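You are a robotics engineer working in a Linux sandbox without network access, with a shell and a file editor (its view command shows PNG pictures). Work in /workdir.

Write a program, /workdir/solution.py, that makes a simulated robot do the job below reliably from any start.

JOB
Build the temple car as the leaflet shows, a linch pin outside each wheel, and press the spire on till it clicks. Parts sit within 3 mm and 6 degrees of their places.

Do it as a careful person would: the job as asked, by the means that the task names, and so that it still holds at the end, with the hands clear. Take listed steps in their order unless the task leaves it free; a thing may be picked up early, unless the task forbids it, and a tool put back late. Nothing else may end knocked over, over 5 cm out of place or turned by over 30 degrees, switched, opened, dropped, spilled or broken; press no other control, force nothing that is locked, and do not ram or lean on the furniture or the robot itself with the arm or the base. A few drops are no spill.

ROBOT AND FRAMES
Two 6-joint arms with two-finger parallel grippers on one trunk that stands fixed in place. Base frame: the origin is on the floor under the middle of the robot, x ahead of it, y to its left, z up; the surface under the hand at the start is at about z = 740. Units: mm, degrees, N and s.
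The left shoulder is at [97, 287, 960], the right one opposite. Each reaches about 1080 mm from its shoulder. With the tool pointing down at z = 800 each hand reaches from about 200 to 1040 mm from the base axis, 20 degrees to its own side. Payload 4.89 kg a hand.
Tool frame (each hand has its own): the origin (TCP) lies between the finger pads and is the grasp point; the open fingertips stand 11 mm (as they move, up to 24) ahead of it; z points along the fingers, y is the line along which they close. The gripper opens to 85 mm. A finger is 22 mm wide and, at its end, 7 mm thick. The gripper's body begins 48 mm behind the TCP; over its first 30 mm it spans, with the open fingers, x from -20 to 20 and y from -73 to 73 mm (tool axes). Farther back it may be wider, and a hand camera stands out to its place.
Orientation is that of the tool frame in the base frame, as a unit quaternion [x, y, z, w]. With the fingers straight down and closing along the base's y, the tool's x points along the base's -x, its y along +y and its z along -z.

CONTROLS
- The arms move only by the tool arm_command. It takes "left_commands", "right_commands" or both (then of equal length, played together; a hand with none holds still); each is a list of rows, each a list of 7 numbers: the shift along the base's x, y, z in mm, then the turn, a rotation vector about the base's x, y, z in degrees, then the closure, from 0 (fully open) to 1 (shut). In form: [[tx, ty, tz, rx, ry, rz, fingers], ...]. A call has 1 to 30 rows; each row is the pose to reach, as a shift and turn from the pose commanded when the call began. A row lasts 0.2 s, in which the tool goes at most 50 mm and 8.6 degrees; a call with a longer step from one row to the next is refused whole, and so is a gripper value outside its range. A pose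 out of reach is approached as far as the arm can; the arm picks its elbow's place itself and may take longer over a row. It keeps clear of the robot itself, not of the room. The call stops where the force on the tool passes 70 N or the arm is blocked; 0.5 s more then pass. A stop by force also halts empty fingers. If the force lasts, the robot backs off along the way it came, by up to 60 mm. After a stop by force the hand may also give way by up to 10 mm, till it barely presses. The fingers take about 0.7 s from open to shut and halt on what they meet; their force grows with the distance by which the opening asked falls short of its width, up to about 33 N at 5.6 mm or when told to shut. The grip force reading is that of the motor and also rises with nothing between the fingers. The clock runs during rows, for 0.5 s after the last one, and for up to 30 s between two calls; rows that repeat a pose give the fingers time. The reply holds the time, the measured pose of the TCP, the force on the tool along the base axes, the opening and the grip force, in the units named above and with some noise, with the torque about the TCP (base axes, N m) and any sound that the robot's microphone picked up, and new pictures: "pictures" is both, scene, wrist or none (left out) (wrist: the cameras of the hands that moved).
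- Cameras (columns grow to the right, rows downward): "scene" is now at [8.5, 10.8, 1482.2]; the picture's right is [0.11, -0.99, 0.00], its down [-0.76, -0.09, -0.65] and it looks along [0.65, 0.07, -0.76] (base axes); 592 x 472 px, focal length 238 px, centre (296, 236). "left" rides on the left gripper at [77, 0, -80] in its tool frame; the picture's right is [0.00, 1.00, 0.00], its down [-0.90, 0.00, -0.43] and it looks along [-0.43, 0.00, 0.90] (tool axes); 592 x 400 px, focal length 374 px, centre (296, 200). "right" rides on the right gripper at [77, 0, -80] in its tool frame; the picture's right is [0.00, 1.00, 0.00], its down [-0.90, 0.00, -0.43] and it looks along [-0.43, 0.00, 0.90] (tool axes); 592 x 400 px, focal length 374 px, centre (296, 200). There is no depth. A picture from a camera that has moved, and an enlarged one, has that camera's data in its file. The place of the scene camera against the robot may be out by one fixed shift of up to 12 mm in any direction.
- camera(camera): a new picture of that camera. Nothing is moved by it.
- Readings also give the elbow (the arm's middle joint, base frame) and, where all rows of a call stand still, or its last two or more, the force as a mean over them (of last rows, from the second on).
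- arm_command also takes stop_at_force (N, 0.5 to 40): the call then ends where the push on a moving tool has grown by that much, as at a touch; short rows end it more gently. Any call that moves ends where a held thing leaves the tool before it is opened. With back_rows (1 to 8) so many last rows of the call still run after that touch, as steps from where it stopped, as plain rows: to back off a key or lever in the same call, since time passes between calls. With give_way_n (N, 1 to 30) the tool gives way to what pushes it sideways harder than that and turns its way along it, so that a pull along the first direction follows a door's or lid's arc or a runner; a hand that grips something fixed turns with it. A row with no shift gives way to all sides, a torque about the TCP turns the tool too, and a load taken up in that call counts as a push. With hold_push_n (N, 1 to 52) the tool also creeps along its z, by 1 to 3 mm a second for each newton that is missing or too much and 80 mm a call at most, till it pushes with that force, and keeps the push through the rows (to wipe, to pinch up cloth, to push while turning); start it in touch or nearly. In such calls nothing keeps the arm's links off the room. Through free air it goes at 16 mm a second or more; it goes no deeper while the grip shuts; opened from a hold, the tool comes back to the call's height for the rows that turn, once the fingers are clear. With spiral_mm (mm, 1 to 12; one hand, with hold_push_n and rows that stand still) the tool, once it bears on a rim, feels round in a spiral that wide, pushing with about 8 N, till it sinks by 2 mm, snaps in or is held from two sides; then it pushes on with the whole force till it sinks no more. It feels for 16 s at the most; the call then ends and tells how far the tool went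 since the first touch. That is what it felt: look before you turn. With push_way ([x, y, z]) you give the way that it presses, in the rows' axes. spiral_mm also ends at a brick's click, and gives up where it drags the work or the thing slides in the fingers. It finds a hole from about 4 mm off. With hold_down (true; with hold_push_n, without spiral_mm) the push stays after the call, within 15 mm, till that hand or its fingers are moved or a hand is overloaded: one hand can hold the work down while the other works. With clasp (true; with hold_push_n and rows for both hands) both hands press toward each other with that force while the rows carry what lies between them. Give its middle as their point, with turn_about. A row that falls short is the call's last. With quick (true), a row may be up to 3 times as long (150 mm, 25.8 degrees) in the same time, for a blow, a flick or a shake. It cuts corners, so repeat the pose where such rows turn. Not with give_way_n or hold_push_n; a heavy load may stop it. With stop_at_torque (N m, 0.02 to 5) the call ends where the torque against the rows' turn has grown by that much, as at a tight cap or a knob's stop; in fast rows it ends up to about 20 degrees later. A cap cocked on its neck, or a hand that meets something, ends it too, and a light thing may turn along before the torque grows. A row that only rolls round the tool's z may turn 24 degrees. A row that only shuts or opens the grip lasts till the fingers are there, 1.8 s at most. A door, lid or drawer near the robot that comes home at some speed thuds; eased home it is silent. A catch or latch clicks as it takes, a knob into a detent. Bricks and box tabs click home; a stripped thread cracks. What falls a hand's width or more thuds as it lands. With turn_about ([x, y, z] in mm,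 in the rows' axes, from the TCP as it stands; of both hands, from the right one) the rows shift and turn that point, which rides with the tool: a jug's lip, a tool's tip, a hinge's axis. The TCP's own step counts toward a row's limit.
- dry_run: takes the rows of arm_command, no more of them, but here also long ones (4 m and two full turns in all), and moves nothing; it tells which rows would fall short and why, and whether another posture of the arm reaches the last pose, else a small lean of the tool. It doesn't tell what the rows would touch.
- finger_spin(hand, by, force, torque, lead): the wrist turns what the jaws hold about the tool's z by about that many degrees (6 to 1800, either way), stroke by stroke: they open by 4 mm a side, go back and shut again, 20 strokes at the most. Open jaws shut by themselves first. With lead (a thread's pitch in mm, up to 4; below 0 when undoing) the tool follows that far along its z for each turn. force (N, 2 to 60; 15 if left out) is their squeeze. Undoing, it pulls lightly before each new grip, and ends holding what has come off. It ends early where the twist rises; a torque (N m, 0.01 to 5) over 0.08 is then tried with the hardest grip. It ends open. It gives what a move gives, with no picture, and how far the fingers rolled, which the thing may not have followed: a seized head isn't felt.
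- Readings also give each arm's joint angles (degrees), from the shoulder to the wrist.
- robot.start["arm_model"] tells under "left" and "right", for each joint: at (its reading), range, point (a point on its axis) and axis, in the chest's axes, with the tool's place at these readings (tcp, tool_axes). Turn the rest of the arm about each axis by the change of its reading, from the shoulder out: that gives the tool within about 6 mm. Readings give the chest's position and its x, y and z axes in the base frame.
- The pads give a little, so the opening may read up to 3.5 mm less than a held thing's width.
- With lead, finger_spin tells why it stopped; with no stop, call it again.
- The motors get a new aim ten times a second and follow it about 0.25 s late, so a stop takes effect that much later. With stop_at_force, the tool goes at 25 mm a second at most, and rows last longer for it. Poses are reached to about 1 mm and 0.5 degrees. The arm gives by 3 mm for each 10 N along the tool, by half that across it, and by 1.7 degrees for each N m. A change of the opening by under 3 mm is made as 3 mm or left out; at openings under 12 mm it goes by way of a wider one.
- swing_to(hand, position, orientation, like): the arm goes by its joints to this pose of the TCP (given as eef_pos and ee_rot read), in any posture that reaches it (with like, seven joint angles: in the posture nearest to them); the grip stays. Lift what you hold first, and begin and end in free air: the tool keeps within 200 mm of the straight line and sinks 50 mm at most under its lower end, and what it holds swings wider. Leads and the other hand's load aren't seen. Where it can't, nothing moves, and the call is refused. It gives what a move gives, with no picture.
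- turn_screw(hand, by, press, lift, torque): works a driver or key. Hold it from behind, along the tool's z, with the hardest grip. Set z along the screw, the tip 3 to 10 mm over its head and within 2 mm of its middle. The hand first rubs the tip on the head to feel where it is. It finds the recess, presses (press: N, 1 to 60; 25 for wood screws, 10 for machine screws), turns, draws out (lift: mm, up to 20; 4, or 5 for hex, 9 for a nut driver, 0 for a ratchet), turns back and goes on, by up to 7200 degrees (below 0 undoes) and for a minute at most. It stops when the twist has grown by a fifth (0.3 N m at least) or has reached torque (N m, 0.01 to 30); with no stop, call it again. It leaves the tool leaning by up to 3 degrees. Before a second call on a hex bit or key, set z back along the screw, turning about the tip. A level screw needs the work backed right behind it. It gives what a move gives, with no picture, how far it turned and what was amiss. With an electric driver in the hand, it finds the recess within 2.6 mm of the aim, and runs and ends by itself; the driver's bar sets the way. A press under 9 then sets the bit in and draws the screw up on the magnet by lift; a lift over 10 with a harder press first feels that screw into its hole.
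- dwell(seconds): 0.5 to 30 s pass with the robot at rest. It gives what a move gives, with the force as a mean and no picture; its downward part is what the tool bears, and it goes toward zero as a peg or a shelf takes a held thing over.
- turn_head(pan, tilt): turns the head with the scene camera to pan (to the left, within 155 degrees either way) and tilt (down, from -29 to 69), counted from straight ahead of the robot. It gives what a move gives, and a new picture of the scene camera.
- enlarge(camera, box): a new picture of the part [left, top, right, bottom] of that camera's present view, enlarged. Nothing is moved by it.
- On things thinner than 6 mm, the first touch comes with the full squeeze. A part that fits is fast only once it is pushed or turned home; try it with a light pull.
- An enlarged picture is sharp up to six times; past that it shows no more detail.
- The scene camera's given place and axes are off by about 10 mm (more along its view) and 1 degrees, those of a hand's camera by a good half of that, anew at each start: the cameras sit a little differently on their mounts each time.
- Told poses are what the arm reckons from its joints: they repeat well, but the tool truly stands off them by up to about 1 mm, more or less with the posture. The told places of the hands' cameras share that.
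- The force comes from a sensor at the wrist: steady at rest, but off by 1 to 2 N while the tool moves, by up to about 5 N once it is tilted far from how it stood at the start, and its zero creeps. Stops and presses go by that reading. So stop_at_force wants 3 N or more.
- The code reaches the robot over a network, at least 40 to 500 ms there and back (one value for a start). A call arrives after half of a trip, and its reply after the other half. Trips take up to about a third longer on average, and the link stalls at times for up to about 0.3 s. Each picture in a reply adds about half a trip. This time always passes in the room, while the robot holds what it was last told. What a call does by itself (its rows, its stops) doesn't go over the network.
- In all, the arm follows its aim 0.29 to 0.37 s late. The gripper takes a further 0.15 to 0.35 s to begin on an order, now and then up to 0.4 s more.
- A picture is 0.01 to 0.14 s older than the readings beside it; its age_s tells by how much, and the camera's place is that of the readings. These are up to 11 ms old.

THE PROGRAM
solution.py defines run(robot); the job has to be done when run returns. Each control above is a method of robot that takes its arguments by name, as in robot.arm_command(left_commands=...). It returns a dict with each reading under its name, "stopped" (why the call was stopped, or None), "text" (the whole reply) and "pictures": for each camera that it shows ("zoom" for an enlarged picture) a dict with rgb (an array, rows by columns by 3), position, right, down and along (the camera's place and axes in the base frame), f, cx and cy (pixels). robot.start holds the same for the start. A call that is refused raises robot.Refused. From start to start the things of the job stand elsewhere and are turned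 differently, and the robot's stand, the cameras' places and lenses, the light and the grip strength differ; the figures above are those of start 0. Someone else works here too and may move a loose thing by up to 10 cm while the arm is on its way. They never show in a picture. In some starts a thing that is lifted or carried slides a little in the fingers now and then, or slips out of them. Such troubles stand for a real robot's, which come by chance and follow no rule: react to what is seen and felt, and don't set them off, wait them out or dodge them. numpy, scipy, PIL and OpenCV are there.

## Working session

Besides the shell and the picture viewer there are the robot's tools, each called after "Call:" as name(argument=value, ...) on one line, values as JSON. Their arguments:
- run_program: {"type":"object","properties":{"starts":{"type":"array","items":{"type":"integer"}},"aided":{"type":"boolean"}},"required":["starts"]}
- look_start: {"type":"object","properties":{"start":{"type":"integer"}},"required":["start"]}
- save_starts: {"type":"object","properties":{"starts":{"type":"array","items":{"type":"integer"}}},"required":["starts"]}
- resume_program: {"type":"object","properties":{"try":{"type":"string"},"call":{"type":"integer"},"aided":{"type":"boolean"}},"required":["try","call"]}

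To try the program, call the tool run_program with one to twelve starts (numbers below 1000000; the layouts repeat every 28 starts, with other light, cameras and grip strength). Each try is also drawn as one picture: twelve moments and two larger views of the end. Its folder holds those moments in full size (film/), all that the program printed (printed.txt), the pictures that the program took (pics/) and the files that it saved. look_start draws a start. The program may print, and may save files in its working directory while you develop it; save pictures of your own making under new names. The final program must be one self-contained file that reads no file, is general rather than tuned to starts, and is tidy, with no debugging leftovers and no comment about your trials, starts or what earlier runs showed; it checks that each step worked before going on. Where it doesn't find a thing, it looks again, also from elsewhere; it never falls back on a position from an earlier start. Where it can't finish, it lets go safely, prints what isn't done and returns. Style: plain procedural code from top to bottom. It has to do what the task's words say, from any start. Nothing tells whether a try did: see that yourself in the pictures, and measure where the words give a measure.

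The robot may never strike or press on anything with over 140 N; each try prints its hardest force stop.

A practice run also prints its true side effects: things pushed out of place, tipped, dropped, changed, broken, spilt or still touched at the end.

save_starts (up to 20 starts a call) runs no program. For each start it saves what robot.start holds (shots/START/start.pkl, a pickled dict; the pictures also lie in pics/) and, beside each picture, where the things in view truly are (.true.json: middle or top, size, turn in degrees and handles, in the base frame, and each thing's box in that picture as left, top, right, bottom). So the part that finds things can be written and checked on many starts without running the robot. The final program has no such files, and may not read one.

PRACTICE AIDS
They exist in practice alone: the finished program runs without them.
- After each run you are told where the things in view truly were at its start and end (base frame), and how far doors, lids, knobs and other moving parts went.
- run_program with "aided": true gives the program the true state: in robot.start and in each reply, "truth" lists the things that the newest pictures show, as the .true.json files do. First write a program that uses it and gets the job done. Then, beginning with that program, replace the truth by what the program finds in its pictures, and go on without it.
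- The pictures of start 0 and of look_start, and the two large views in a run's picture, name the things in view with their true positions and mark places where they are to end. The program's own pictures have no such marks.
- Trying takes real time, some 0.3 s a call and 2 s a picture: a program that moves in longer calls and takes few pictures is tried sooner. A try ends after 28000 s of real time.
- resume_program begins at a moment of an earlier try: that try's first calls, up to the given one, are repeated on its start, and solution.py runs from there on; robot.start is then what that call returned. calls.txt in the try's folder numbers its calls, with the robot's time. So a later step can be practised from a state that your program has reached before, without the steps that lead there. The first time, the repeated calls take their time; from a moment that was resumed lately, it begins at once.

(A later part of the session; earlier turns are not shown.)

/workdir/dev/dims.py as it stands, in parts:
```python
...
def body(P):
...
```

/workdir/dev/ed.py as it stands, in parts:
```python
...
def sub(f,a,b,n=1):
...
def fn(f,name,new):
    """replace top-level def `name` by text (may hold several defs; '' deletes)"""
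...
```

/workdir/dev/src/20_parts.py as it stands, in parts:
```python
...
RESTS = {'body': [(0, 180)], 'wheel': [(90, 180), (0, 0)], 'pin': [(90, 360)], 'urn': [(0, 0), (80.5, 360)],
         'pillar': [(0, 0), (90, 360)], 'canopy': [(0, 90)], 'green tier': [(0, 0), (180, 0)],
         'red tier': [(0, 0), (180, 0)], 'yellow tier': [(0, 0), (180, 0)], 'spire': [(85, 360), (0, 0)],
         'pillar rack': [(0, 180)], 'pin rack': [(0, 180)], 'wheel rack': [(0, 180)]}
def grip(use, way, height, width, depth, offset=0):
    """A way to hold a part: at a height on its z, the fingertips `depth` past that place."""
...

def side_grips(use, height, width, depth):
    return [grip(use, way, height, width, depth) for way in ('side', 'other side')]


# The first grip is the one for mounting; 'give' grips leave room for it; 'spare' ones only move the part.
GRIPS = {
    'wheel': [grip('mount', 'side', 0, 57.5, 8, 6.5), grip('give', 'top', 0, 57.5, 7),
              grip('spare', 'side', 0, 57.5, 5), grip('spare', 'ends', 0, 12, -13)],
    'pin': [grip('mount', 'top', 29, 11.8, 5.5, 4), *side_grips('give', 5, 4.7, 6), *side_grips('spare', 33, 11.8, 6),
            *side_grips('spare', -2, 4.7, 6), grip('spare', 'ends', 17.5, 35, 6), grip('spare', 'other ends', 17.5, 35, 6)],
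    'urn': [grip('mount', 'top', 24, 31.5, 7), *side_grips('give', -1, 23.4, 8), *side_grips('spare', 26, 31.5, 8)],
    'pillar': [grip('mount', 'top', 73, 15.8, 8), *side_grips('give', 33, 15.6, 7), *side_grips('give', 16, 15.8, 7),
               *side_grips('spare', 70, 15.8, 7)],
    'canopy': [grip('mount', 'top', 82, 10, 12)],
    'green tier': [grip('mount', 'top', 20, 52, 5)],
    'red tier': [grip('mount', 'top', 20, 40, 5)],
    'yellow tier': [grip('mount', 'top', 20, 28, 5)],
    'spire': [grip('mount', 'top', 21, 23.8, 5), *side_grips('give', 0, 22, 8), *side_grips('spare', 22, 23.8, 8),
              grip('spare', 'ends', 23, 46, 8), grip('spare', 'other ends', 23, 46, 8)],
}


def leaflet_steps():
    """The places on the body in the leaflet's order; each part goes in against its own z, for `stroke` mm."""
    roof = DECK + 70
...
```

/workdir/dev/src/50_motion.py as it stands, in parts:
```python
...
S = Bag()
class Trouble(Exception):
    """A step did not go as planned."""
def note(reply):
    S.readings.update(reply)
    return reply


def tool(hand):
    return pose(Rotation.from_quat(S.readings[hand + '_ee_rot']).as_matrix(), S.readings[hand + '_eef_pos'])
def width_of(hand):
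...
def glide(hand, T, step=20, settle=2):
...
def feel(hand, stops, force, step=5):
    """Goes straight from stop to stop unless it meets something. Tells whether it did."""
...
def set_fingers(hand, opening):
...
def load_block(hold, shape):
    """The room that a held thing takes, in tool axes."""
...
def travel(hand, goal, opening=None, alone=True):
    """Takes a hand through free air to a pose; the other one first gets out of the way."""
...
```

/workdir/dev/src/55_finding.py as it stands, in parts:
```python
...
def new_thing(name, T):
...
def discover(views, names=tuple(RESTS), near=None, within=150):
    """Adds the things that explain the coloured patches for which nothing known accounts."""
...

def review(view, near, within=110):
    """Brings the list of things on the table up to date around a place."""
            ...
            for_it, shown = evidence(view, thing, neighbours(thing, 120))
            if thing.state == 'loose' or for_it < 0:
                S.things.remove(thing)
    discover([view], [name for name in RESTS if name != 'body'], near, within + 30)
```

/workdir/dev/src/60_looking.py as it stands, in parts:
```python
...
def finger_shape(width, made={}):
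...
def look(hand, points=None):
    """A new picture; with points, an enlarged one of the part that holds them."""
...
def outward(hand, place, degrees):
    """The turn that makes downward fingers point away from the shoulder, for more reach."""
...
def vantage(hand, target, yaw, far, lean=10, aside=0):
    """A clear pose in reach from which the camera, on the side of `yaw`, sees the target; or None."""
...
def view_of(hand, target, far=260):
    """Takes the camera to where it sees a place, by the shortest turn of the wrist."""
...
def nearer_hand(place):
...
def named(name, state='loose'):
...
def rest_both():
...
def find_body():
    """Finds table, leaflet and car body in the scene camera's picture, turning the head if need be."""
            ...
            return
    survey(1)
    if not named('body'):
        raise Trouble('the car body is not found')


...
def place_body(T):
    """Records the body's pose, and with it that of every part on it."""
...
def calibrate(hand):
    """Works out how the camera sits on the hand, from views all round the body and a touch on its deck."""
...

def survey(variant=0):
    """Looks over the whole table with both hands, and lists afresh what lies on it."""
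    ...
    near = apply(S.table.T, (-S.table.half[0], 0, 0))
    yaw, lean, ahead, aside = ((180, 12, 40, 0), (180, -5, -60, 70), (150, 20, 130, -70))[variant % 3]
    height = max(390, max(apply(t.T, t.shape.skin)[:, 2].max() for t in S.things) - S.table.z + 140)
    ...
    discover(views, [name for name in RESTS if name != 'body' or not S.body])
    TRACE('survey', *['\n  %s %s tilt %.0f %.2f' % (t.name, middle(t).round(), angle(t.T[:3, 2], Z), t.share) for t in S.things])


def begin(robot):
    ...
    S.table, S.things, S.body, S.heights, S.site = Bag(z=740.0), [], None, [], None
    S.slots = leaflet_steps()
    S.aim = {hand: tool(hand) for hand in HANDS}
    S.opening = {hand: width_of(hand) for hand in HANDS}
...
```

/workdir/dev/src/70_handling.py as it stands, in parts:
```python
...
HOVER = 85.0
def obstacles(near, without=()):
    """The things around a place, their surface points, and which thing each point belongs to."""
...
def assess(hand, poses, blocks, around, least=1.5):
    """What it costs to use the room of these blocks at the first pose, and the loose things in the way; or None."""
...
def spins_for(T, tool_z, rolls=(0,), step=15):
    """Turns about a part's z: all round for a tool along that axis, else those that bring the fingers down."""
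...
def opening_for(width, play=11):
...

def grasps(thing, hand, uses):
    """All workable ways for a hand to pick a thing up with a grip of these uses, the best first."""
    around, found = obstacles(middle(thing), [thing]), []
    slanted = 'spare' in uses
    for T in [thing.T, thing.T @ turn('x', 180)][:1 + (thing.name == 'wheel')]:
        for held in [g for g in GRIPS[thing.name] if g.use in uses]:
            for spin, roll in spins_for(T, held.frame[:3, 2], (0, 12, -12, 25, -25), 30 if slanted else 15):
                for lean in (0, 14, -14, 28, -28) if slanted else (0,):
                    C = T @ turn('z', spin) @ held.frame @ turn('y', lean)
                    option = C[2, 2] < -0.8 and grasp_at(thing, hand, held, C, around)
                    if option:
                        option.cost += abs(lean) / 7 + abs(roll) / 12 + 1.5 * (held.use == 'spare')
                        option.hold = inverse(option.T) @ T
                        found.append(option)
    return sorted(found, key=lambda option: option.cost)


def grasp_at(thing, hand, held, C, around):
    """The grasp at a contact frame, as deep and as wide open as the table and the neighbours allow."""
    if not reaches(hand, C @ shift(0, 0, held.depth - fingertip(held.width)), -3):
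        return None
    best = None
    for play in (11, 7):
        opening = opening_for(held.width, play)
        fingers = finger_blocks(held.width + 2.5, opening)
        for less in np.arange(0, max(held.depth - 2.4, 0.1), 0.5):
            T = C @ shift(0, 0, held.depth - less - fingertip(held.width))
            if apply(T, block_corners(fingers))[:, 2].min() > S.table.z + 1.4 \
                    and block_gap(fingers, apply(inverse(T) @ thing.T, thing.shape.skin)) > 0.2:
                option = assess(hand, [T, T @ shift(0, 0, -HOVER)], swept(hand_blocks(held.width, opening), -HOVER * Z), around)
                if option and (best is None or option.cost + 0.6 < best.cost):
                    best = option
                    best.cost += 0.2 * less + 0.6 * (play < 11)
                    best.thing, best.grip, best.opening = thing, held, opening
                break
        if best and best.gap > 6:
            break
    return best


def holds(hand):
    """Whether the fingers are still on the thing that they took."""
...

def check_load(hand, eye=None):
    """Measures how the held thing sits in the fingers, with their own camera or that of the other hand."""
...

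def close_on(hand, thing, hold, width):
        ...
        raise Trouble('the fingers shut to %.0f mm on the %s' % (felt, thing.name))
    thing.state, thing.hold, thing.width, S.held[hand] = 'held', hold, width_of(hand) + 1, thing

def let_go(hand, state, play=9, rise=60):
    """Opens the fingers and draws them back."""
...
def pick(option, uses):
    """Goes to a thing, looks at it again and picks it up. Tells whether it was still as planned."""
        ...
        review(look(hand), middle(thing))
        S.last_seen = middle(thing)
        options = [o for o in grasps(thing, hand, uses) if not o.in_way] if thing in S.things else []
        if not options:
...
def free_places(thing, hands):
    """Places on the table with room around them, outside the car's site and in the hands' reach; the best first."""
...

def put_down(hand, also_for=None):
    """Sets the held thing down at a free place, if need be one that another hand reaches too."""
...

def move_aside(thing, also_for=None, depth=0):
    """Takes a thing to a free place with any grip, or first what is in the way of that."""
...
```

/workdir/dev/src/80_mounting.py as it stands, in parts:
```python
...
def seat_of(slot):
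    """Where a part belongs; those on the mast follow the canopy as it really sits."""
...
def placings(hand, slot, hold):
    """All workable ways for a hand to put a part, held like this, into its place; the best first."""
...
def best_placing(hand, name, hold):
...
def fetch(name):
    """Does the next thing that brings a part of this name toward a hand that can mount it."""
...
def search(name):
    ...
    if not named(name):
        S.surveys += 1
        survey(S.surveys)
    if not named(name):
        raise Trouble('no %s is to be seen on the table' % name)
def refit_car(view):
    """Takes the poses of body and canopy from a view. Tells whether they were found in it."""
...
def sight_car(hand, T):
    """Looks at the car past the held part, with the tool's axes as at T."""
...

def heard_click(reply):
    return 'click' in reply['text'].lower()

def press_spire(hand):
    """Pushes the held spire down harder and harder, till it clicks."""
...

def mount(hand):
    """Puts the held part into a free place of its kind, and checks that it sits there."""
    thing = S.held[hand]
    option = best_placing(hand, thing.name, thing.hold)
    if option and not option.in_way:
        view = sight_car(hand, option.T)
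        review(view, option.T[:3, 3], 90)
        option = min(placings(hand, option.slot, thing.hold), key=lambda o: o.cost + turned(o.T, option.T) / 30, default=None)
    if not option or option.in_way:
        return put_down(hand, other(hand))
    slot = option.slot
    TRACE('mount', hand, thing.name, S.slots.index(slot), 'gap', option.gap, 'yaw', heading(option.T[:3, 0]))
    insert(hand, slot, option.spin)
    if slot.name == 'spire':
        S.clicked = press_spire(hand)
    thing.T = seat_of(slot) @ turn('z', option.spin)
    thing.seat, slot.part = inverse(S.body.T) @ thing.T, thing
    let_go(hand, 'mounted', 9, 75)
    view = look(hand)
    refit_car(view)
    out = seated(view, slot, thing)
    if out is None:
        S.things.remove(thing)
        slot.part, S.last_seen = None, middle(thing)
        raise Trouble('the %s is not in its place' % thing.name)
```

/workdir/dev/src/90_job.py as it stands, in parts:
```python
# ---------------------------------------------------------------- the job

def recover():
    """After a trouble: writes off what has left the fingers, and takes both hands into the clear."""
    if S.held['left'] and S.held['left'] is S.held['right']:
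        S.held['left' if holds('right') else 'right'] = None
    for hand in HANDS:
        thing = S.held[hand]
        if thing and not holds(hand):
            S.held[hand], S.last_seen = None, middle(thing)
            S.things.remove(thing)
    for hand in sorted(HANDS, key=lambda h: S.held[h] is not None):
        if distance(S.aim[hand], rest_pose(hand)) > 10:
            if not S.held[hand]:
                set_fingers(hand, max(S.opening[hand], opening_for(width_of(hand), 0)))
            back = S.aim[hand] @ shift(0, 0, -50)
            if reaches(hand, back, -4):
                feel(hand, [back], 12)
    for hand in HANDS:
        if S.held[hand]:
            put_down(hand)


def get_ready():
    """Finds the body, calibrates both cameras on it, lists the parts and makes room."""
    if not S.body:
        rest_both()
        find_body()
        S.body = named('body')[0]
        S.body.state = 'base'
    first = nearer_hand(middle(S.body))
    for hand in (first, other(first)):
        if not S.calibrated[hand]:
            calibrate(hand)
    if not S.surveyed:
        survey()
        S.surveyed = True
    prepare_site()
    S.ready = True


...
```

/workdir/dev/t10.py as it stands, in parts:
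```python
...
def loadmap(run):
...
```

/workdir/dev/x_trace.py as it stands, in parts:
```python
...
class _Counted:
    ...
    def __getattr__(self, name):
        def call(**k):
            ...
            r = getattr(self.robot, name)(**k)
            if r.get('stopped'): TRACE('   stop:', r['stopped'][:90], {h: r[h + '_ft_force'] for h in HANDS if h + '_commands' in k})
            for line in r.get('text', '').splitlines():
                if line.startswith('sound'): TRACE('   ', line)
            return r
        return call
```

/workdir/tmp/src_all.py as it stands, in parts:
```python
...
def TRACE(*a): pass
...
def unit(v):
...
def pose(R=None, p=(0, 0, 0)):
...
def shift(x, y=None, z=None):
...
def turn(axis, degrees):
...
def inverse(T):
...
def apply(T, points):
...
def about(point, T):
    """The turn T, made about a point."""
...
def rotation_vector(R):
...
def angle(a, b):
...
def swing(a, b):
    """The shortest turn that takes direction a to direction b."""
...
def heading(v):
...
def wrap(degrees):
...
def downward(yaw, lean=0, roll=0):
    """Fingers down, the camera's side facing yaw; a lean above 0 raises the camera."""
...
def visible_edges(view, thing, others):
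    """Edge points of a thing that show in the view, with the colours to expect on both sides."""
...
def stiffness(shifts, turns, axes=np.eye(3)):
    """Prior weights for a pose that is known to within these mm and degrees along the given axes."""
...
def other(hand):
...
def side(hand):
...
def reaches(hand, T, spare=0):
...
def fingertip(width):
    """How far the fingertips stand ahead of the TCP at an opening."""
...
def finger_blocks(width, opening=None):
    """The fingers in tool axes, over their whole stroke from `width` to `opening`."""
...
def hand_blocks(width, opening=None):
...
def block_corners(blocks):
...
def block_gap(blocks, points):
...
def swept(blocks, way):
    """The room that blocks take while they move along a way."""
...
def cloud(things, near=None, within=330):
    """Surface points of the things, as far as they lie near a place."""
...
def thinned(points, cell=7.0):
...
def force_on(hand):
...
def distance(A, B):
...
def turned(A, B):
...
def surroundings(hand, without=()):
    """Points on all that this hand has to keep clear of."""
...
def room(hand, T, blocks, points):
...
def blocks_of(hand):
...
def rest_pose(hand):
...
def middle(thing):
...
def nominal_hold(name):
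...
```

```bash
cd /workdir/dev; python3 - <<'E'
from ed import *
# ---- parts: more spare grips
sub('20_parts.py','''def side_grips(use, height, width, depth):
    return [grip(use, way, height, width, depth) for way in ('side', 'other side')]
''','''def side_grips(use, heights, width, depth):
    return [grip(use, way, height, width, depth) for height in heights for way in ('side', 'other side')]


def end_grips(length, depth):
    return [grip('spare', way, length / 2, length, depth, offset)
            for offset in (0, 7, -7) for way in ('ends', 'other ends')]
''')
s=open('src/20_parts.py').read()
a=s.index("GRIPS = {"); b=s.index("def leaflet_steps")
s=s[:a]+'''GRIPS = {
    'wheel': [grip('mount', 'side', 0, 57.5, 8, 6.5), grip('give', 'top', 0, 57.5, 7),
              *side_grips('spare', (0, 10), 57.5, 5), grip('spare', 'ends', 0, 12, -13)],
    'pin': [grip('mount', 'top', 29, 12, 5.5, 4), *side_grips('give', (5,), 4.8, 6),
            *side_grips('spare', (33, 39), 12, 6), *side_grips('spare', (-2, -5), 4.8, 6), *end_grips(35, 6)],
    'urn': [grip('mount', 'top', 24, 31.5, 7), *side_grips('give', (-1,), 23.4, 8),
            *side_grips('spare', (24, 31), 31.5, 8)],
    'pillar': [grip('mount', 'top', 73, 15.8, 8), *side_grips('give', (33, 16), 15.8, 7),
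               *side_grips('spare', (57, 74), 15.8, 7)],
    'canopy': [grip('mount', 'top', 82, 10, 12)],
    'green tier': [grip('mount', 'top', 20, 52, 5)],
    'red tier': [grip('mount', 'top', 20, 40, 5)],
    'yellow tier': [grip('mount', 'top', 20, 28, 5)],
    'spire': [grip('mount', 'top', 21, 24, 5), *side_grips('give', (0,), 22, 8), *side_grips('spare', (-6,), 22, 8),
              *side_grips('spare', (22, 29), 24, 8), *end_grips(46, 8)],
}


'''+s[b:]
open('src/20_parts.py','w').write(s)

# ---- motion: sounds
sub('50_motion.py','''    S.readings.update(reply)
    return reply
''','''    S.readings.update(reply)
    heard = str(reply.get('heard', ''))
    S.clicked = 'pop' not in heard and (S.clicked or 'snap' in heard or 'click' in heard)
    return reply
''')
sub('60_looking.py',"    S.slots = leaflet_steps()\n","    S.slots, S.clicked, S.last_seen, S.surveys = leaflet_steps(), False, None, 0\n")

# ---- handling
fn('70_handling.py','grasps','''
def grasps(thing, hand, uses):
    """All workable ways for a hand to pick a thing up with a grip of these uses, the best first."""
    around, found = obstacles(middle(thing), [thing]), []
    slanted = 'spare' in uses
    for lean in (0, 15, -15, 30, -30, 42, -42) if slanted else (0,):
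        if any(option.cost < 3 + abs(lean) / 7 for option in found):
            break
        for T in [thing.T, thing.T @ turn('x', 180)][:1 + (thing.name == 'wheel')]:
            for held in [g for g in GRIPS[thing.name] if g.use in uses]:
                for spin, roll in spins_for(T, held.frame[:3, 2], (0, 12, -12, 25, -25), 30 if lean else 15):
                    C = T @ turn('z', spin) @ held.frame @ turn('y', lean)
                    option = C[2, 2] < -0.7 - 0.1 * (not lean) and grasp_at(thing, hand, held, C, around)
                    if option:
                        option.hold = inverse(option.T) @ T
                        hidden = (option.hold @ np.r_[thing.shape.centre, 1])[0] < -8
                        option.cost += abs(lean) / 7 + abs(roll) / 12 + 1.5 * (held.use == 'spare') + 0.5 * hidden
                        found.append(option)
    return sorted(found, key=lambda option: option.cost)
''')
fn('70_handling.py','grasp_at','''
def grasp_at(thing, hand, held, C, around):
    """The grasp at a contact frame, as deep and as wide open as the table and the neighbours allow."""
    if not reaches(hand, C @ shift(0, 0, held.depth - fingertip(held.width)), -3):
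        return None
    best = None
    for play in (11, 7):
        opening = opening_for(held.width, play)
        fingers = finger_blocks(held.width + 2.5, opening)
        for less in np.arange(0, max(held.depth - 2.4, 0.1), 0.5):
            T = C @ shift(0, 0, held.depth - less - fingertip(held.width))
            if apply(T, block_corners(fingers))[:, 2].min() > S.table.z + 1.4 \\
                    and block_gap(fingers, apply(inverse(T) @ thing.T, thing.shape.skin)) > 0.2:
                blocks = swept(hand_blocks(held.width, opening), -HOVER * Z)
                option = assess(hand, [T, T @ shift(0, 0, -HOVER)], blocks, around)
                if option and (best is None or option.cost + 0.6 < best.cost):
                    best = option
                    best.cost += 0.2 * less + 0.6 * (play < 11)
                    best.thing, best.grip, best.opening = thing, held, opening
                break
        if best and best.gap > 6:
            break
    return best
''')
fn('70_handling.py','check_load','''
def require_hold(hand):
    if not holds(hand):
        raise Trouble('the %s has slipped out of the fingers' % S.held[hand].name)


def check_load(hand, eye=None):
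    """Measures how the held thing sits in the fingers, with their own camera or that of the other hand."""
    thing, eye = S.held[hand], eye or hand
    require_hold(hand)
    corners = block_corners(load_block(thing.hold, thing.shape) + (-9, -5, -5, 9, 5, 12, 0))
    view = look(eye, apply(tool(hand), corners))
    require_hold(hand)
    view.fingers += [Bag(shape=finger_shape(round(width_of(hand), 1)), T=tool(hand))] * (eye != hand)
    frame, others = view.tool if eye == hand else tool(hand), [t for t in S.things if t is not thing]
    thing.T = frame @ thing.hold
    if len(visible_edges(view, thing, others).points) < 35:
        return
    down = -frame[2, :3] * (1, 0, 1)
    prior = stiffness([0.7 + 2 * abs(down[0]), 0.5 + (eye != hand), 2.5], [0.5, 2, 2], frame[:3, :3])
    best = fit(thing, [view], prior, others, (4, 2, 1, 0.6))
    slides = [shift(far * way) for far in (5, 10, 16) for way in [Z] + [down] * (down[2] < 0.9)]
    slides += [shift(s * 5 * X) for s in (1, -1)] + [about(18 * Z, turn('y', a)) for a in (10, -10, 22, -22)]
    for slide in slides:
        if best.share < 0.7:
            rival = fit(Bag(shape=thing.shape, T=frame @ slide @ thing.hold), [view], prior, others, (4, 2, 1, 0.6))
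            if rival.share > best.share + 0.12 and rival.count > 20:
                best = rival
    TRACE('load', hand, eye, thing.name, 'share', best.share, best.count, 'moved', (middle(best) - middle(thing)) @ frame[:3, :3], np.degrees(rotation_vector(best.T @ inverse(thing.T))) @ frame[:3, :3], 'w', width_of(hand))
    if best.share < 0.33:
        thing.doubtful = True
        raise Trouble('the %s is not seen in the fingers' % thing.name)
    thing.T, thing.hold = best.T, inverse(frame) @ best.T
''')
sub('70_handling.py',"    thing.state, thing.hold, thing.width, S.held[hand] = 'held', hold, width_of(hand) + 1, thing","    thing.state, thing.hold, thing.width, thing.doubtful = 'held', hold, width_of(hand) + 1, False\n    S.held[hand] = thing")
fn('70_handling.py','put_down','''
def set_down_poses(hand, also_for):
    """Poses of the held thing on the table, from the best on: at rest, or else so that it topples to rest."""
    thing = S.held[hand]
    rests = [tilt for tilt, _ in RESTS[thing.name]] + [180] * (thing.name == 'wheel')
    blocks = swept(hand_blocks(thing.width - 1, opening_for(thing.width)), -HOVER * Z)
    now = angle(thing.T[:3, 2], Z)
    for tilt in (min(rests, key=lambda rest: abs(rest - now)), 45, now):
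        tipping = swing(thing.T[:3, 2], (turn('z', heading(thing.T[:3, 2])) @ turn('y', tilt))[:3, 2])
        shaped = tipping @ pose(thing.T[:3, :3]) @ shift(-thing.shape.centre)
        lowest = min(apply(shaped, thing.shape.skin)[:, 2].min(),
                     apply(shaped @ inverse(thing.hold), block_corners(finger_blocks(thing.width - 1)))[:, 2].min() - 1)
        if (shaped @ inverse(thing.hold))[2, 2] > -0.6:
            continue
        for place in free_places(thing, {hand, also_for or hand})[:100] + free_places(thing, [hand])[:100]:
            around = obstacles(place)
            poses = [shift(place - lowest * Z) @ turn('z', a) @ shaped @ inverse(thing.hold) for a in range(0, 360, 30)]
            options = [assess(hand, [T, T @ shift(0, 0, -HOVER)], blocks, around, 6) for T in poses]
            options = [o for o in options if o and not o.in_way]
            if options:
                return min(options, key=lambda o: o.cost).T @ thing.hold
    raise Trouble('there is no free place for the %s' % thing.name)


def put_down(hand, also_for=None):
    """Sets the held thing down at a free place, if need be one that another hand reaches too."""
    thing = S.held[hand]
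    place = set_down_poses(hand, also_for)
    TRACE('put down', thing.name, place[:3, 3])
    travel(hand, shift(0, 0, 45) @ place @ inverse(thing.hold))
    if not thing.doubtful:
        check_load(hand)
    T = place @ inverse(thing.hold)
    feel(hand, [shift(0, 0, 5) @ T], 4) or feel(hand, [shift(0, 0, -0.5) @ T], 3, 2)
    require_hold(hand)
    now = angle(thing.T[:3, 2], Z)
    tilt = min([tilt for tilt, _ in RESTS[thing.name]] + [180] * (thing.name == 'wheel'), key=lambda rest: abs(rest - now))
    thing.T = resting(thing.name, tilt, heading(thing.T[:3, 2] if tilt % 180 else thing.T[:3, 0]), middle(thing))
    let_go(hand, 'loose')
    review(look(hand), middle(thing), 60)
''')
sub('70_handling.py','def set_down_poses(','def set_down_pose(')
sub('70_handling.py','place = set_down_poses(','place = set_down_pose(')
sub('70_handling.py','"""Poses of the held thing on the table, from the best on: at rest, or else so that it topples to rest."""','"""A pose for the held thing at a free place: at rest, or else so that it topples to rest."""')
fn('70_handling.py','move_aside','''
def shoves(thing, hand, length=40):
    """Ways for the shut fingers to push a thing further into the open, the best first."""
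    around, own, centre, found = obstacles(middle(thing), [thing]), cloud([thing]), middle(thing), []
    low = cKDTree(np.r_[around.points[around.points[:, 2] < own[:, 2].max() + 2], [-1e4 * Z]])
    shoulder = SHOULDER * (1, side(hand), 1)
    for course in range(0, 360, 15):
        way, across = turn('z', course)[:3, :2].T
        gaps = [min(40, low.query(own + share * length * way)[0].min()) for share in (0, 0.15, 0.4, 1)]
        if min(gaps) < min(gaps[0], 3) - 1.2 or not on_table(centre + length * way, thing.shape.radius + 15):
            continue
        nearer = np.linalg.norm(centre - shoulder) - np.linalg.norm(centre + length * way - shoulder)
        gain = gaps[-1] / 8 + nearer / 6 * (np.linalg.norm((centre - shoulder)[:2]) > 860)
        for slant in (0, 25, 42):
            for yaw in range(course, course + 360, 90):
                R = outward(hand, centre, slant) @ downward(yaw)
                tip = apply(R, block_corners(finger_blocks(0)))
                for aside in (0, 7, -7, 13, -13):
                    T = shift(*(centre + aside * across - apply(R, fingertip(0) * Z))[:2], S.table.z + 2.5 - tip[:, 2].min()) @ R
                    if not reaches(hand, T) or block_gap(finger_blocks(0), apply(inverse(T), own)) > 0:
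                        continue
                    back = next(b for b in range(10, 200, 3)
                                if block_gap(swept(hand_blocks(0), -HOVER * Z), apply(inverse(T), own + b * way)) > 3)
                    start, push = shift(-back * way) @ T, (length + 3) * way
                    blocks = np.concatenate([swept(hand_blocks(0), -HOVER * Z)] + [
                        hand_blocks(0) + np.r_[step, step, 0] for step in np.outer(np.linspace(0, 1, 5), push @ R[:3, :3])])
                    option = assess(hand, [start, start @ shift(0, 0, -HOVER), shift(push) @ start], blocks, around)
                    if option:
                        option.cost += abs(aside) / 6 + slant / 15 - gain
                        option.thing, option.push = thing, push
                        found.append(option)
                        break
    return sorted(found, key=lambda option: option.cost)


def shove(option):
    hand, thing = option.hand, option.thing
    travel(hand, option.T @ shift(0, 0, -HOVER), 30)
    planned = middle(thing)
    review(look(hand), planned)
    if thing not in S.things or np.linalg.norm(middle(thing) - planned) > 1.5:
        return
    TRACE('shove', hand, thing.name, planned, option.push)
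    thing.tries += 1
    set_fingers(hand, 0)
    if not feel(hand, [option.T], 5):
        feel(hand, [shift(option.push) @ option.T], 6)
    travelled = (tool(hand) - option.T)[:3, 3] * (1, 1, 0)
    feel(hand, [shift(-0.08 * option.push) @ S.aim[hand]], 8)
    glide(hand, S.aim[hand] @ shift(0, 0, -HOVER), 12, 1)
    set_fingers(hand, 50)
    thing.T = shift(travelled) @ thing.T
    review(look(hand), middle(thing))


def move_aside(thing, also_for=None, depth=0):
    """Takes a thing to a free place with any grip, or shoves it; but first moves what is in the way of that."""
    uses = ('mount', 'give', 'spare')
    options = [o for hand in HANDS for o in grasps(thing, hand, uses)[:1]]
    if not options or thing.tries % 4 == 3:
        options = [o for hand in HANDS for o in shoves(thing, hand)[:1]] or options
    TRACE('move aside', thing.name, middle(thing).round(), len(options))
    if not options or depth > 2:
        thing.tries += 1
        raise Trouble('the %s cannot be got at where it lies' % thing.name)
    option = min(options, key=lambda o: o.cost)
    if option.in_way:
        move_aside(min(option.in_way, key=lambda t: t.tries), None, depth + 1)
    elif hasattr(option, 'push'):
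        shove(option)
    elif pick(option, uses):
        put_down(option.hand, also_for)
''')
E
cat > t14.py <<'E'
from t10 import *
for run,pl in [('008_start8',(884,93)),('008_start8',(654,36)),('008_start10',(701,-266)),('008_start10',(785,136)),('008_start12',(765,-246)),('008_start12',(785,89)),('008_start6',(987,-7))]:
    loadmap(run); t=min(S.things,key=lambda t:np.linalg.norm(middle(t)[:2]-pl)); t0=time.time()
    o=sorted((o for h in HANDS for o in grasps(t,h,('mount','give','spare'))[:1]),key=lambda o:o.cost); t1=time.time()
    s=sorted((o for h in HANDS for o in shoves(t,h)[:1]),key=lambda o:o.cost)
    print(run,t.name,middle(t).round(),o and (o[0].grip.use,o[0].grip.width,round(o[0].gap,1),round(o[0].cost,1),round(angle(o[0].T[:3,2],-Z)),len(o[0].in_way)),'%.1fs'%(t1-t0),s and (s[0].push,round(s[0].gap,1),round(s[0].cost,1),round(angle(s[0].T[:3,2],-Z)),len(s[0].in_way)),'%.1fs'%(time.time()-t1))
E
python3 t14.py
```

```text
008_start8 wheel [884.  93. 769.] ('spare', 12, np.float64(28.0), np.float64(2.2), 0, 0) 0.8s (array([-21.5, -37.2,   0. ]), np.float64(12.8), np.float64(-5.7), 25, 0) 52.5s
008_start8 pin [654.  36. 746.] ('spare', 35, np.float64(31.3), np.float64(2.2), 0, 0) 0.6s (array([-37.2, -21.5,   0. ]), np.float64(31.8), np.float64(-4.6), 0, 0) 32.1s
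008_start10 spire [ 701. -266.  753.] ('spare', 24, np.float64(14.8), np.float64(2.5), 5, 0) 0.7s (array([-11.1,  41.5,   0. ]), np.float64(8.9), np.float64(-4.8), 25, 0) 9.4s
008_start10 pin [785. 136. 746.] ('spare', 12, np.float64(21.8), np.float64(2.5), 0, 0) 0.9s (array([-11.1, -41.5,   0. ]), np.float64(2.7), np.float64(-1.4), 25, 0) 53.3s
008_start12 pin [ 765. -246.  746.] ('spare', 12, np.float64(23.5), np.float64(2.5), 0, 0) 0.4s (array([-21.5,  37.2,   0. ]), np.float64(3.3), np.float64(-4.4), 25, 0) 79.0s
008_start12 pin [785.  89. 746.] ('spare', 35, np.float64(2.0), np.float64(12.6), 18, 0) 1.6s (array([ -0., -43.,   0.]), np.float64(10.8), np.float64(-3.3), 0, 0) 16.9s
008_start6 pin [987.  -7. 745.] [] 0.1s (array([-41.5,  11.1,   0. ]), np.float64(3.9), np.float64(-5.8), 42, 0) 62.0s
```

```bash
cd /workdir/dev; python3 - <<'E'
from ed import *
sub('70_handling.py',"(0, 15, -15, 30, -30, 42, -42) if slanted","(0, 15, -15, 30, -30) if slanted")
sub('70_handling.py',"C[2, 2] < -0.7 - 0.1 * (not lean) and","C[2, 2] < -0.8 and")
fn('70_handling.py','shoves','''
def shove_from(thing, hand, R, push, around):
    """The shut fingers, with axes R, set down behind a thing so that they can push it this way; or None."""
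    own, way = thinned(cloud([thing]), 2.5), unit(push)
    fingers, descent = finger_blocks(0), swept(hand_blocks(0), -HOVER * Z)
    height = S.table.z + 2.5 - apply(R, block_corners(fingers))[:, 2].min()
    steps = np.outer(np.linspace(0, 1, 5), push @ R[:3, :3])
    blocks = np.concatenate([descent] + [hand_blocks(0) + np.r_[step, step, 0] for step in steps])
    for aside in (0, 7, -7, 13, -13):
        T = shift(*(middle(thing) + aside * np.cross(Z, way) - apply(R, fingertip(0) * Z))[:2], height) @ R
        if reaches(hand, T) and block_gap(fingers, apply(inverse(T), own)) == 0:
            while block_gap(descent, apply(inverse(T), own)) < 3:
                T = shift(-2 * way) @ T
            option = assess(hand, [T, T @ shift(0, 0, -HOVER), shift(push) @ T], blocks, around)
            if option:
                option.cost += abs(aside) / 6
                option.thing, option.push = thing, push
                return option
    return None


def best_shove(thing, length=43):
    """The best way to push a thing further into the open, or into reach; or None."""
    around, own, centre, plans = obstacles(middle(thing), [thing]), cloud([thing]), middle(thing), []
    low = cKDTree(np.r_[around.points[around.points[:, 2] < own[:, 2].max() + 2], [-1e4 * Z]])
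    for course in range(0, 360, 15):
        push = length * turn('z', course)[:3, 0]
        gaps = [min(40, low.query(own + share * push)[0].min()) for share in (0, 0.15, 0.4, 0.9)]
        if min(gaps) > min(gaps[0], 3) - 1.2 and on_table(centre + push, thing.shape.radius + 15):
            for hand in HANDS:
                out = (centre - SHOULDER * (1, side(hand), 1)) * (1, 1, 0)
                gain = gaps[-1] / 8 - push @ unit(out) / 6 * (np.linalg.norm(out) > 860)
                plans += [(slant / 15 - gain, hand, outward(hand, centre, slant) @ downward(course + yaw), push)
                          for slant in (0, 25, 42) for yaw in range(0, 360, 90)]
    best = None
    for cost, hand, R, push in sorted(plans, key=lambda plan: plan[0]):
        if best and cost + 2.5 > best.cost:
            break
        option = shove_from(thing, hand, R, push, around)
        if option and (best is None or option.cost + cost < best.cost):
            best = option
            best.cost += cost
    return best
''')
sub('70_handling.py',"options = [o for hand in HANDS for o in shoves(thing, hand)[:1]] or options","options = [o for o in [best_shove(thing)] if o] or options")

# ---- mounting
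fn('80_mounting.py','insert','''
def replan(option):
    """The placing nearest to a planned one that suits how the part now sits in the fingers."""
    options = [o for o in placings(option.hand, option.slot, S.held[option.hand].hold) if not o.in_way]
    return min(options, key=lambda o: o.cost + turned(o.T, option.T) / 30, default=None)


def standing_out(slot, thing):
    return apply(inverse(seat_of(slot)), thing.T[:3, 3])[2]


def insert(option):
    """Feeds the held part into its place, feeling round for the hole, and lets go of it there."""
    hand, slot = option.hand, option.slot
    thing = S.held[hand]

    def at(out, aside=(0, 0)):
        return seat_of(slot) @ shift(*aside, out) @ turn('z', option.spin) @ inverse(thing.hold)

    travel(hand, at(slot.stroke + 12))
    stop = 4.0 if slot.name == 'green tier' else 0.0
    for aside in ((0, 0), (0, 0), (1.5, 0), (-1.5, 0), (0, 1.5), (0, -1.5)):
        check_load(hand)
        option = replan(option)
        if not option:
            raise Trouble('the %s sits askew in the fingers' % thing.name)
        stops = [at(slot.stroke + 6, aside), at(slot.stroke + 2, aside), at(stop, aside)]
        met = feel(hand, stops, 4, 3 if slot.stroke < 30 else 5)
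        TRACE('insert', slot.name, aside, 'met', met, 'out', standing_out(slot, thing), 'at', apply(inverse(seat_of(slot)), thing.T[:3, 3])[:2], 'F', force_on(hand))
        if standing_out(slot, thing) < slot.stroke - 5 or not holds(hand):
            thing.seat, slot.part = inverse(S.body.T) @ thing.T, thing
            return let_go(hand, 'mounted', 9, 75)
        glide(hand, at(slot.stroke + 8, aside), 5)
    raise Trouble('the %s does not go into its place' % slot.name)
''')
fn('80_mounting.py','heard_click','')
fn('80_mounting.py','press_spire','')
fn('80_mounting.py','seated','''
def locate(views, slot):
    """Fits the part of a place to views. Tells whether it is there; None if too little of it shows."""
    thing, seat = slot.part, seat_of(slot)
    others = [t for t in S.things if t is not thing]
    spin = turn('z', heading((inverse(seat) @ thing.T)[:3, 0]))
    prior, best = stiffness([0.6, 0.6, 4], [1, 1, 2], seat[:3, :3]), None
    for out in (0, *np.arange(standing_out(slot, thing), 3, -6), *np.arange(6, slot.stroke, 6)):
        found = fit(Bag(shape=thing.shape, T=seat @ shift(0, 0, out) @ spin), views, prior, others, (3, 1.5, 0.8))
        for_it, shown = sum(evidence(view, found, others) for view in views)
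        if out == 0 and (shown < 60 or found.count < 12):
            return None
        found.score = found.share + for_it / max(shown, 60)
        if convincing(for_it / max(shown, 60), found.share) and (best is None or found.score > best.score + 0.15):
            best = found
        if best and best.score > 1.25:
            break
    TRACE('seated', slot.name, S.slots.index(slot), best and ('share', round(best.share, 2), best.count, 'score', round(best.score, 2), apply(inverse(seat), best.T[:3, 3]), round(angle(best.T[:3, 2], seat[:3, 2]), 1)))
    if best is None or np.hypot(*apply(inverse(seat), best.T[:3, 3])[:2]) > 3:
        return False
    thing.T, thing.seat = best.T, inverse(S.body.T) @ best.T
    return True


def views_around(count):
    """Slanting views of the car from sides far apart, each set right by the body that it shows."""
    top = max(middle(t)[2] for t in S.things if t.state in ('base', 'mounted'))
    target, far = np.r_[S.body.T[:2, 3], (S.table.z + top) / 2], 230 + 0.7 * (top - S.table.z)
    views, used = [], []
    for _ in range(count):
        spots = [(min([abs(wrap(yaw - u)) for u in used] + [150]) - abs(lean + 15) + 10 * (yaw % 90 > 0)
                  - 40 * (distance(S.aim[hand], rest_pose(hand)) < 10), yaw, hand, lean)
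                 for yaw in range(0, 360, 45) for hand in HANDS for lean in (-15, 0)]
        for _, yaw, hand, lean in sorted(spots, reverse=True):
            T = vantage(hand, target, heading(S.body.T[:3, 0]) + yaw, far, lean)
            if T is not None:
                used.append(yaw)
                travel(hand, T, FULL_OPENING)
                view = look(hand)
                before = S.body.T
                if refit_car(view) and views:
                    view.T = before @ inverse(S.body.T) @ view.T
                    place_body(before)
                views.append(view)
                break
    return views


def push_home(slot):
    """Takes a part that stands out of its place in the fingers again, and pushes it in."""
    thing, hold, seat = slot.part, nominal_hold(slot.name), seat_of(slot)
    out, width = standing_out(slot, thing), GRIPS[slot.name][0].width
    thing.state, thing.tries = 'held', thing.tries + 1
    options = [o for hand in HANDS for o in placings(hand, slot, hold)[:1] if not o.in_way]
    thing.state = 'mounted'
    if not options:
        return
    option = min(options, key=lambda o: o.cost)
    hand, T = option.hand, shift(out * seat[:3, 2]) @ option.T
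    TRACE('push home', slot.name, out)
    travel(hand, T @ shift(0, 0, -60), opening_for(width, 9))
    if not feel(hand, [T], 5):
        set_fingers(hand, 0)
        if abs(width_of(hand) + 1 - width) < 3.5:
            feel(hand, [option.T], 4 if slot.name == 'wheel' else 12, 3)
            thing.T = tool(hand) @ hold
            thing.seat = inverse(S.body.T) @ thing.T
        set_fingers(hand, opening_for(width, 9))
    glide(hand, S.aim[hand] @ shift(0, 0, -75), 12, 1)


def sits_well(slot):
    leeway = 2.0 if slot.name == 'wheel' else 2.8
    return standing_out(slot, slot.part) < leeway and angle(slot.part.T[:3, 2], seat_of(slot)[:3, 2]) < 5


def inspect(slots):
    """Looks at these places from several sides, frees those that are empty, and pushes home what stands out."""
    for last in (False, False, True):
        views = views_around(3)
        for slot in slots:
            if locate(views, slot) is False:
                S.things.remove(slot.part)
                S.last_seen, slot.part = middle(slot.part), None
        if not all(slot.part for slot in slots):
            raise Trouble('a part is not in its place')
        slots = [slot for slot in slots if not sits_well(slot)]
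        if last or not slots:
            return
        for slot in slots:
            push_home(slot)
''')
fn('80_mounting.py','mount','''
def mount(hand):
    """Puts the held part into a free place of its kind, and checks that it sits there."""
    thing = S.held[hand]
    option = best_placing(hand, thing.name, thing.hold)
    if option and not option.in_way:
        review(sight_car(hand, option.T), option.T[:3, 3], 90)
        option = replan(option)
    if not option or option.in_way:
        return put_down(hand, other(hand))
    slot = option.slot
    TRACE('mount', hand, thing.name, S.slots.index(slot), 'gap', option.gap, 'yaw', heading(option.T[:3, 0]))
    insert(option)
    view = look(hand)
    if not (refit_car(view) and locate([view], slot) and sits_well(slot)):
        inspect([slot])


def press_spire():
    """Presses on the spire's tip with one of the shut fingers, harder and harder till it clicks."""
    slot = S.slots[-1]
    tip = seat_of(slot)[:3, 3] + (SHAPES['spire'].skin[:, 2].max() + 2) * Z
    around = obstacles(tip, [slot.part])
    options = [assess(hand, [T, shift(0, 0, 50) @ T], hand_blocks(0), around) for hand in HANDS
               for yaw in range(0, 360, 30) for T in [shift(tip) @ downward(yaw) @ shift(0, 3.5, -fingertip(0))]]
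    options = [o for o in options if o]
    if not options:
        raise Trouble('no hand can get over the spire')
    option = min(options, key=lambda o: o.cost + distance(o.T, S.aim[o.hand]) / 200)
    hand = option.hand
    travel(hand, shift(0, 0, 30) @ option.T, 0)
    if feel(hand, [shift(0, 0, 8) @ option.T, shift(0, 0, -6) @ option.T], 4, 2.5):
        for force in (15, 24, 33, 42, 52, 52):
            if not S.clicked:
                play({hand: [S.aim[hand]] * 8}, 0, hold_push_n=force)
                TRACE('press', force, tool(hand)[2, 3] - option.T[2, 3], force_on(hand), S.clicked)
    glide(hand, shift(0, 0, 80) @ S.aim[hand], 8)
    if not S.clicked:
        raise Trouble('the spire has not clicked')
''')
open('src/90_job.py','w').write('''# ---------------------------------------------------------------- the job

def recover():
    """After a trouble: writes off what has left the fingers, backs the hands off and sets down what they hold."""
    if S.held['left'] and S.held['left'] is S.held['right']:
        S.held['left' if holds('right') else 'right'] = None
    for hand in HANDS:
        thing = S.held[hand]
        if thing and not holds(hand):
            S.held[hand], S.last_seen = None, middle(thing)
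            S.things.remove(thing)
    for hand in sorted(HANDS, key=lambda h: S.held[h] is not None):
        if not S.held[hand]:
            S.opening[hand] = max(S.opening[hand], opening_for(width_of(hand), 0))
        if room(hand, S.aim[hand], blocks_of(hand), surroundings(hand)) < 25:
            back = S.aim[hand] @ shift(0, 0, -50)
            feel(hand, [back if reaches(hand, back, -4) else shift(0, 0, 40) @ S.aim[hand]], 12)
    for hand in HANDS:
        if S.held[hand]:
            put_down(hand)


def get_ready():
    """Finds the body, calibrates both cameras on it, lists the parts and makes room."""
    if not S.body:
        rest_both()
        find_body()
        S.body = named('body')[0]
        S.body.state = 'base'
    first = nearer_hand(middle(S.body))
    for hand in (first, other(first)):
        if not S.calibrated[hand]:
            calibrate(hand)
    if not S.surveys:
        survey()
    prepare_site()
    S.ready = True


def next_step():
    """Does the next thing that the leaflet asks for. Tells whether the job is done."""
    count = next((k for k, slot in enumerate(S.slots) if not slot.part), len(S.slots))
    name = S.slots[count].name if count < len(S.slots) else None
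    TRACE('== step', name)
    if not S.ready:
        get_ready()
    elif name is None and not S.clicked:
        press_spire()
    elif name in ('pin', 'canopy', None) and name not in S.inspected:
        inspect(S.slots[:count])
        S.inspected.add(name)
    elif name is None:
        return True
    else:
        fetch(name)
        for hand in HANDS:
            if S.held[hand]:
                mount(hand)
    return False


def stand_clear():
    """Lets go of whatever is still held, as low as it can, and takes both hands out of the way."""
    for step in (recover, recover, let_go_anywhere, rest_both):
        try:
            step()
        except (Trouble, S.robot.Refused) as trouble:
            print('While standing clear:', trouble)


def let_go_anywhere():
    for hand in HANDS:
        if S.held[hand]:
            drop = apply(S.held[hand].T, S.held[hand].shape.skin)[:, 2].min() - S.table.z
            feel(hand, [shift(0, 0, -drop) @ S.aim[hand]], 4)
            let_go(hand, 'loose')


def report():
    missing = ['a %s is not mounted' % slot.name for slot in S.slots if not slot.part]
    missing += ['a %s does not sit right' % slot.name for slot in S.slots if slot.part and not sits_well(slot)]
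    missing += ['the spire has not clicked'] * (not S.clicked)
    print('Not done: ' + '; '.join(missing) if missing else 'The temple car is built and its spire has clicked.')


def run(robot):
    begin(robot)
    most, idle, setbacks, troubled = 0, 0, 0, False
    while idle < 30 and setbacks < 9:
        try:
            if troubled:
                recover()
            troubled = False
            if next_step():
                break
        except (Trouble, robot.Refused) as trouble:
            TRACE('TROUBLE', trouble)
            print('Setback:', trouble)
            setbacks, troubled = setbacks + 1, True
        idle += 1
        if sum(slot.part is not None for slot in S.slots) > most:
            most, idle, setbacks = most + 1, 0, 0
    if troubled or any(S.held.values()):
        stand_clear()
    else:
        rest_both()
    report()
''')
sub('60_looking.py',"    S.slots, S.clicked, S.last_seen, S.surveys = leaflet_steps(), False, None, 0\n","    S.slots, S.inspected, S.ready, S.clicked = leaflet_steps(), set(), False, False\n    S.last_seen, S.surveys = None, 0\n")
sub('60_looking.py',"def survey(variant=0):","def survey():")
sub('60_looking.py',"[variant % 3]","[S.surveys % 3]")
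sub('60_looking.py',"    TRACE('survey',","    S.surveys += 1\n    TRACE('survey',")
sub('60_looking.py',"    survey(1)\n","    survey()\n    S.surveys = 0\n")
sub('80_mounting.py',"        S.surveys += 1\n        survey(S.surveys)\n","        survey()\n")
E
sed -i 's/s=sorted((o for h in HANDS for o in shoves(t,h)\[:1\]),key=lambda o:o.cost)/s=[o for o in [best_shove(t)] if o]/' t14.py; python3 t14.py | sed 's/np.float64//g'
python3 - <<'E'
s=open('/workdir/dev/x_trace.py').read()
s=s.replace("""            for line in r.get('text', '').splitlines():
                if line.startswith('sound'): TRACE('   ', line)
""","""            if r.get('heard'): TRACE('   heard:', r['heard'])
""").replace("r['stopped'][:90]","r['stopped'][:100]")
open('/workdir/dev/x_trace.py','w').write(s)
E
python3 build.py x_trace.py x_run.py; python3 -m pyflakes ../solution.py 2>&1 | head
```

```text
008_start8 wheel [884.  93. 769.] ('spare', 12, (28.0), (2.2), 0, 0) 0.9s (array([-21.5, -37.2,   0. ]), (12.8), (-6.5), 25, 0) 2.3s
008_start8 pin [654.  36. 746.] ('spare', 35, (31.3), (2.2), 0, 0) 0.7s (array([43.,  0.,  0.]), (15.0), (-3.6), 0, 0) 0.2s
008_start10 spire [ 701. -266.  753.] ('spare', 24, (14.8), (2.5), 5, 0) 0.7s (array([-11.1,  41.5,   0. ]), (8.9), (-5.4), 25, 0) 0.3s
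008_start10 pin [785. 136. 746.] ('spare', 12, (21.8), (2.5), 0, 0) 0.9s (array([-11.1, -41.5,   0. ]), (2.7), (-1.9), 25, 0) 3.0s
008_start12 pin [ 765. -246.  746.] ('spare', 12, (23.5), (2.5), 0, 0) 0.4s (array([-21.5,  37.2,   0. ]), (3.1), (-4.7), 25, 0) 8.8s
008_start12 pin [785.  89. 746.] ('spare', 35, (2.0), (12.6), 18, 0) 1.2s (array([ -0., -43.,   0.]), (5.6), (-3.2), 0, 0) 0.4s
008_start6 pin [987.  -7. 745.] [] 0.1s (array([-41.5,  11.1,   0. ]), (3.4), (-6.1), 42, 0) 9.6s
2335 lines
python3.13: No module named pyflakes
```

```bash
cd /workdir/dev; python3 - <<'E'
from ed import *
sub('55_finding.py','''            if thing.state == 'loose' or for_it < 0:
                S.things.remove(thing)
''','''            if thing.state == 'loose' or for_it < 0:
                lose(thing)
''')
sub('55_finding.py','''def review(view''','''def lose(thing):
    """Strikes a thing off the list, and notes that it has to be looked for."""
    S.things.remove(thing)
    S.lost.append(thing)


def short_of(name):
    return sum(t.name == name for t in S.things) < sum(slot.name == name for slot in S.slots)


def review(view''')
sub('60_looking.py',"S.last_seen, S.surveys = None, 0","S.lost, S.surveys = [], 0")
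sub('70_handling.py',"        S.last_seen = middle(thing)\n","")
sub('80_mounting.py','''                S.things.remove(slot.part)
                S.last_seen, slot.part = middle(slot.part), None
''','''                lose(slot.part)
                slot.part = None
''')
sub('90_job.py','''            S.held[hand], S.last_seen = None, middle(thing)
            S.things.remove(thing)
''','''            S.held[hand] = None
            lose(thing)
''')
sub('90_job.py','''    if not S.ready:
        get_ready()
''','''    if S.lost:
        search_near(S.lost.pop())
    elif not S.ready:
        get_ready()
''')
fn('80_mounting.py','search','''
def search_car(name):
    """Looks whether a part that left the fingers has dropped into one of its places."""
    free = [slot for slot in S.slots if slot.name == name and not slot.part]
    views = views_around(2) if free else []
    for slot in free:
        slot.part = new_thing(name, seat_of(slot))
        if locate(views, slot):
            slot.part.state = 'mounted'
            S.things.append(slot.part)
        else:
            slot.part = None


def search_near(thing):
    """Looks for a thing around the place where it was last known."""
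    place = np.r_[middle(thing)[:2], S.table.z + 15]
    if short_of(thing.name) and np.linalg.norm((place - middle(S.body))[:2]) < 110:
        search_car(thing.name)
    for far, within in ((300, 150), (430, 300)):
        if short_of(thing.name):
            review(view_of(nearer_hand(place), place, far), place, within)
    if short_of(thing.name):
        survey()


def search(name):
    """Looks for a part that is not on the list: over the whole table, then all round the car."""
    survey()
    if short_of(name):
        views = views_around(4)
        discover(views, [name], middle(S.body), 200)
    if short_of(name):
        search_car(name)
    if short_of(name) and not named(name):
        raise Trouble('no %s is to be seen on the table' % name)
''')
E
python3 build.py x_trace.py x_run.py; cat > sumlog.sh <<'E'
#!/bin/bash
# one summary per run folder
for d in "$@"; do echo "== $d: $(tail -1 /workdir/runs/$d/printed.txt | cut -c1-150) | $(tail -1 /workdir/runs/$d/log.txt)"; grep -e TROUBLE -e 'heard' -e shove -e 'push home' -e Error -e 'left the tool' /workdir/runs/$d/log.txt | cut -c1-${W:-130} | head -${N:-12}; done
E
chmod +x sumlog.sh
```

```text
2372 lines
```

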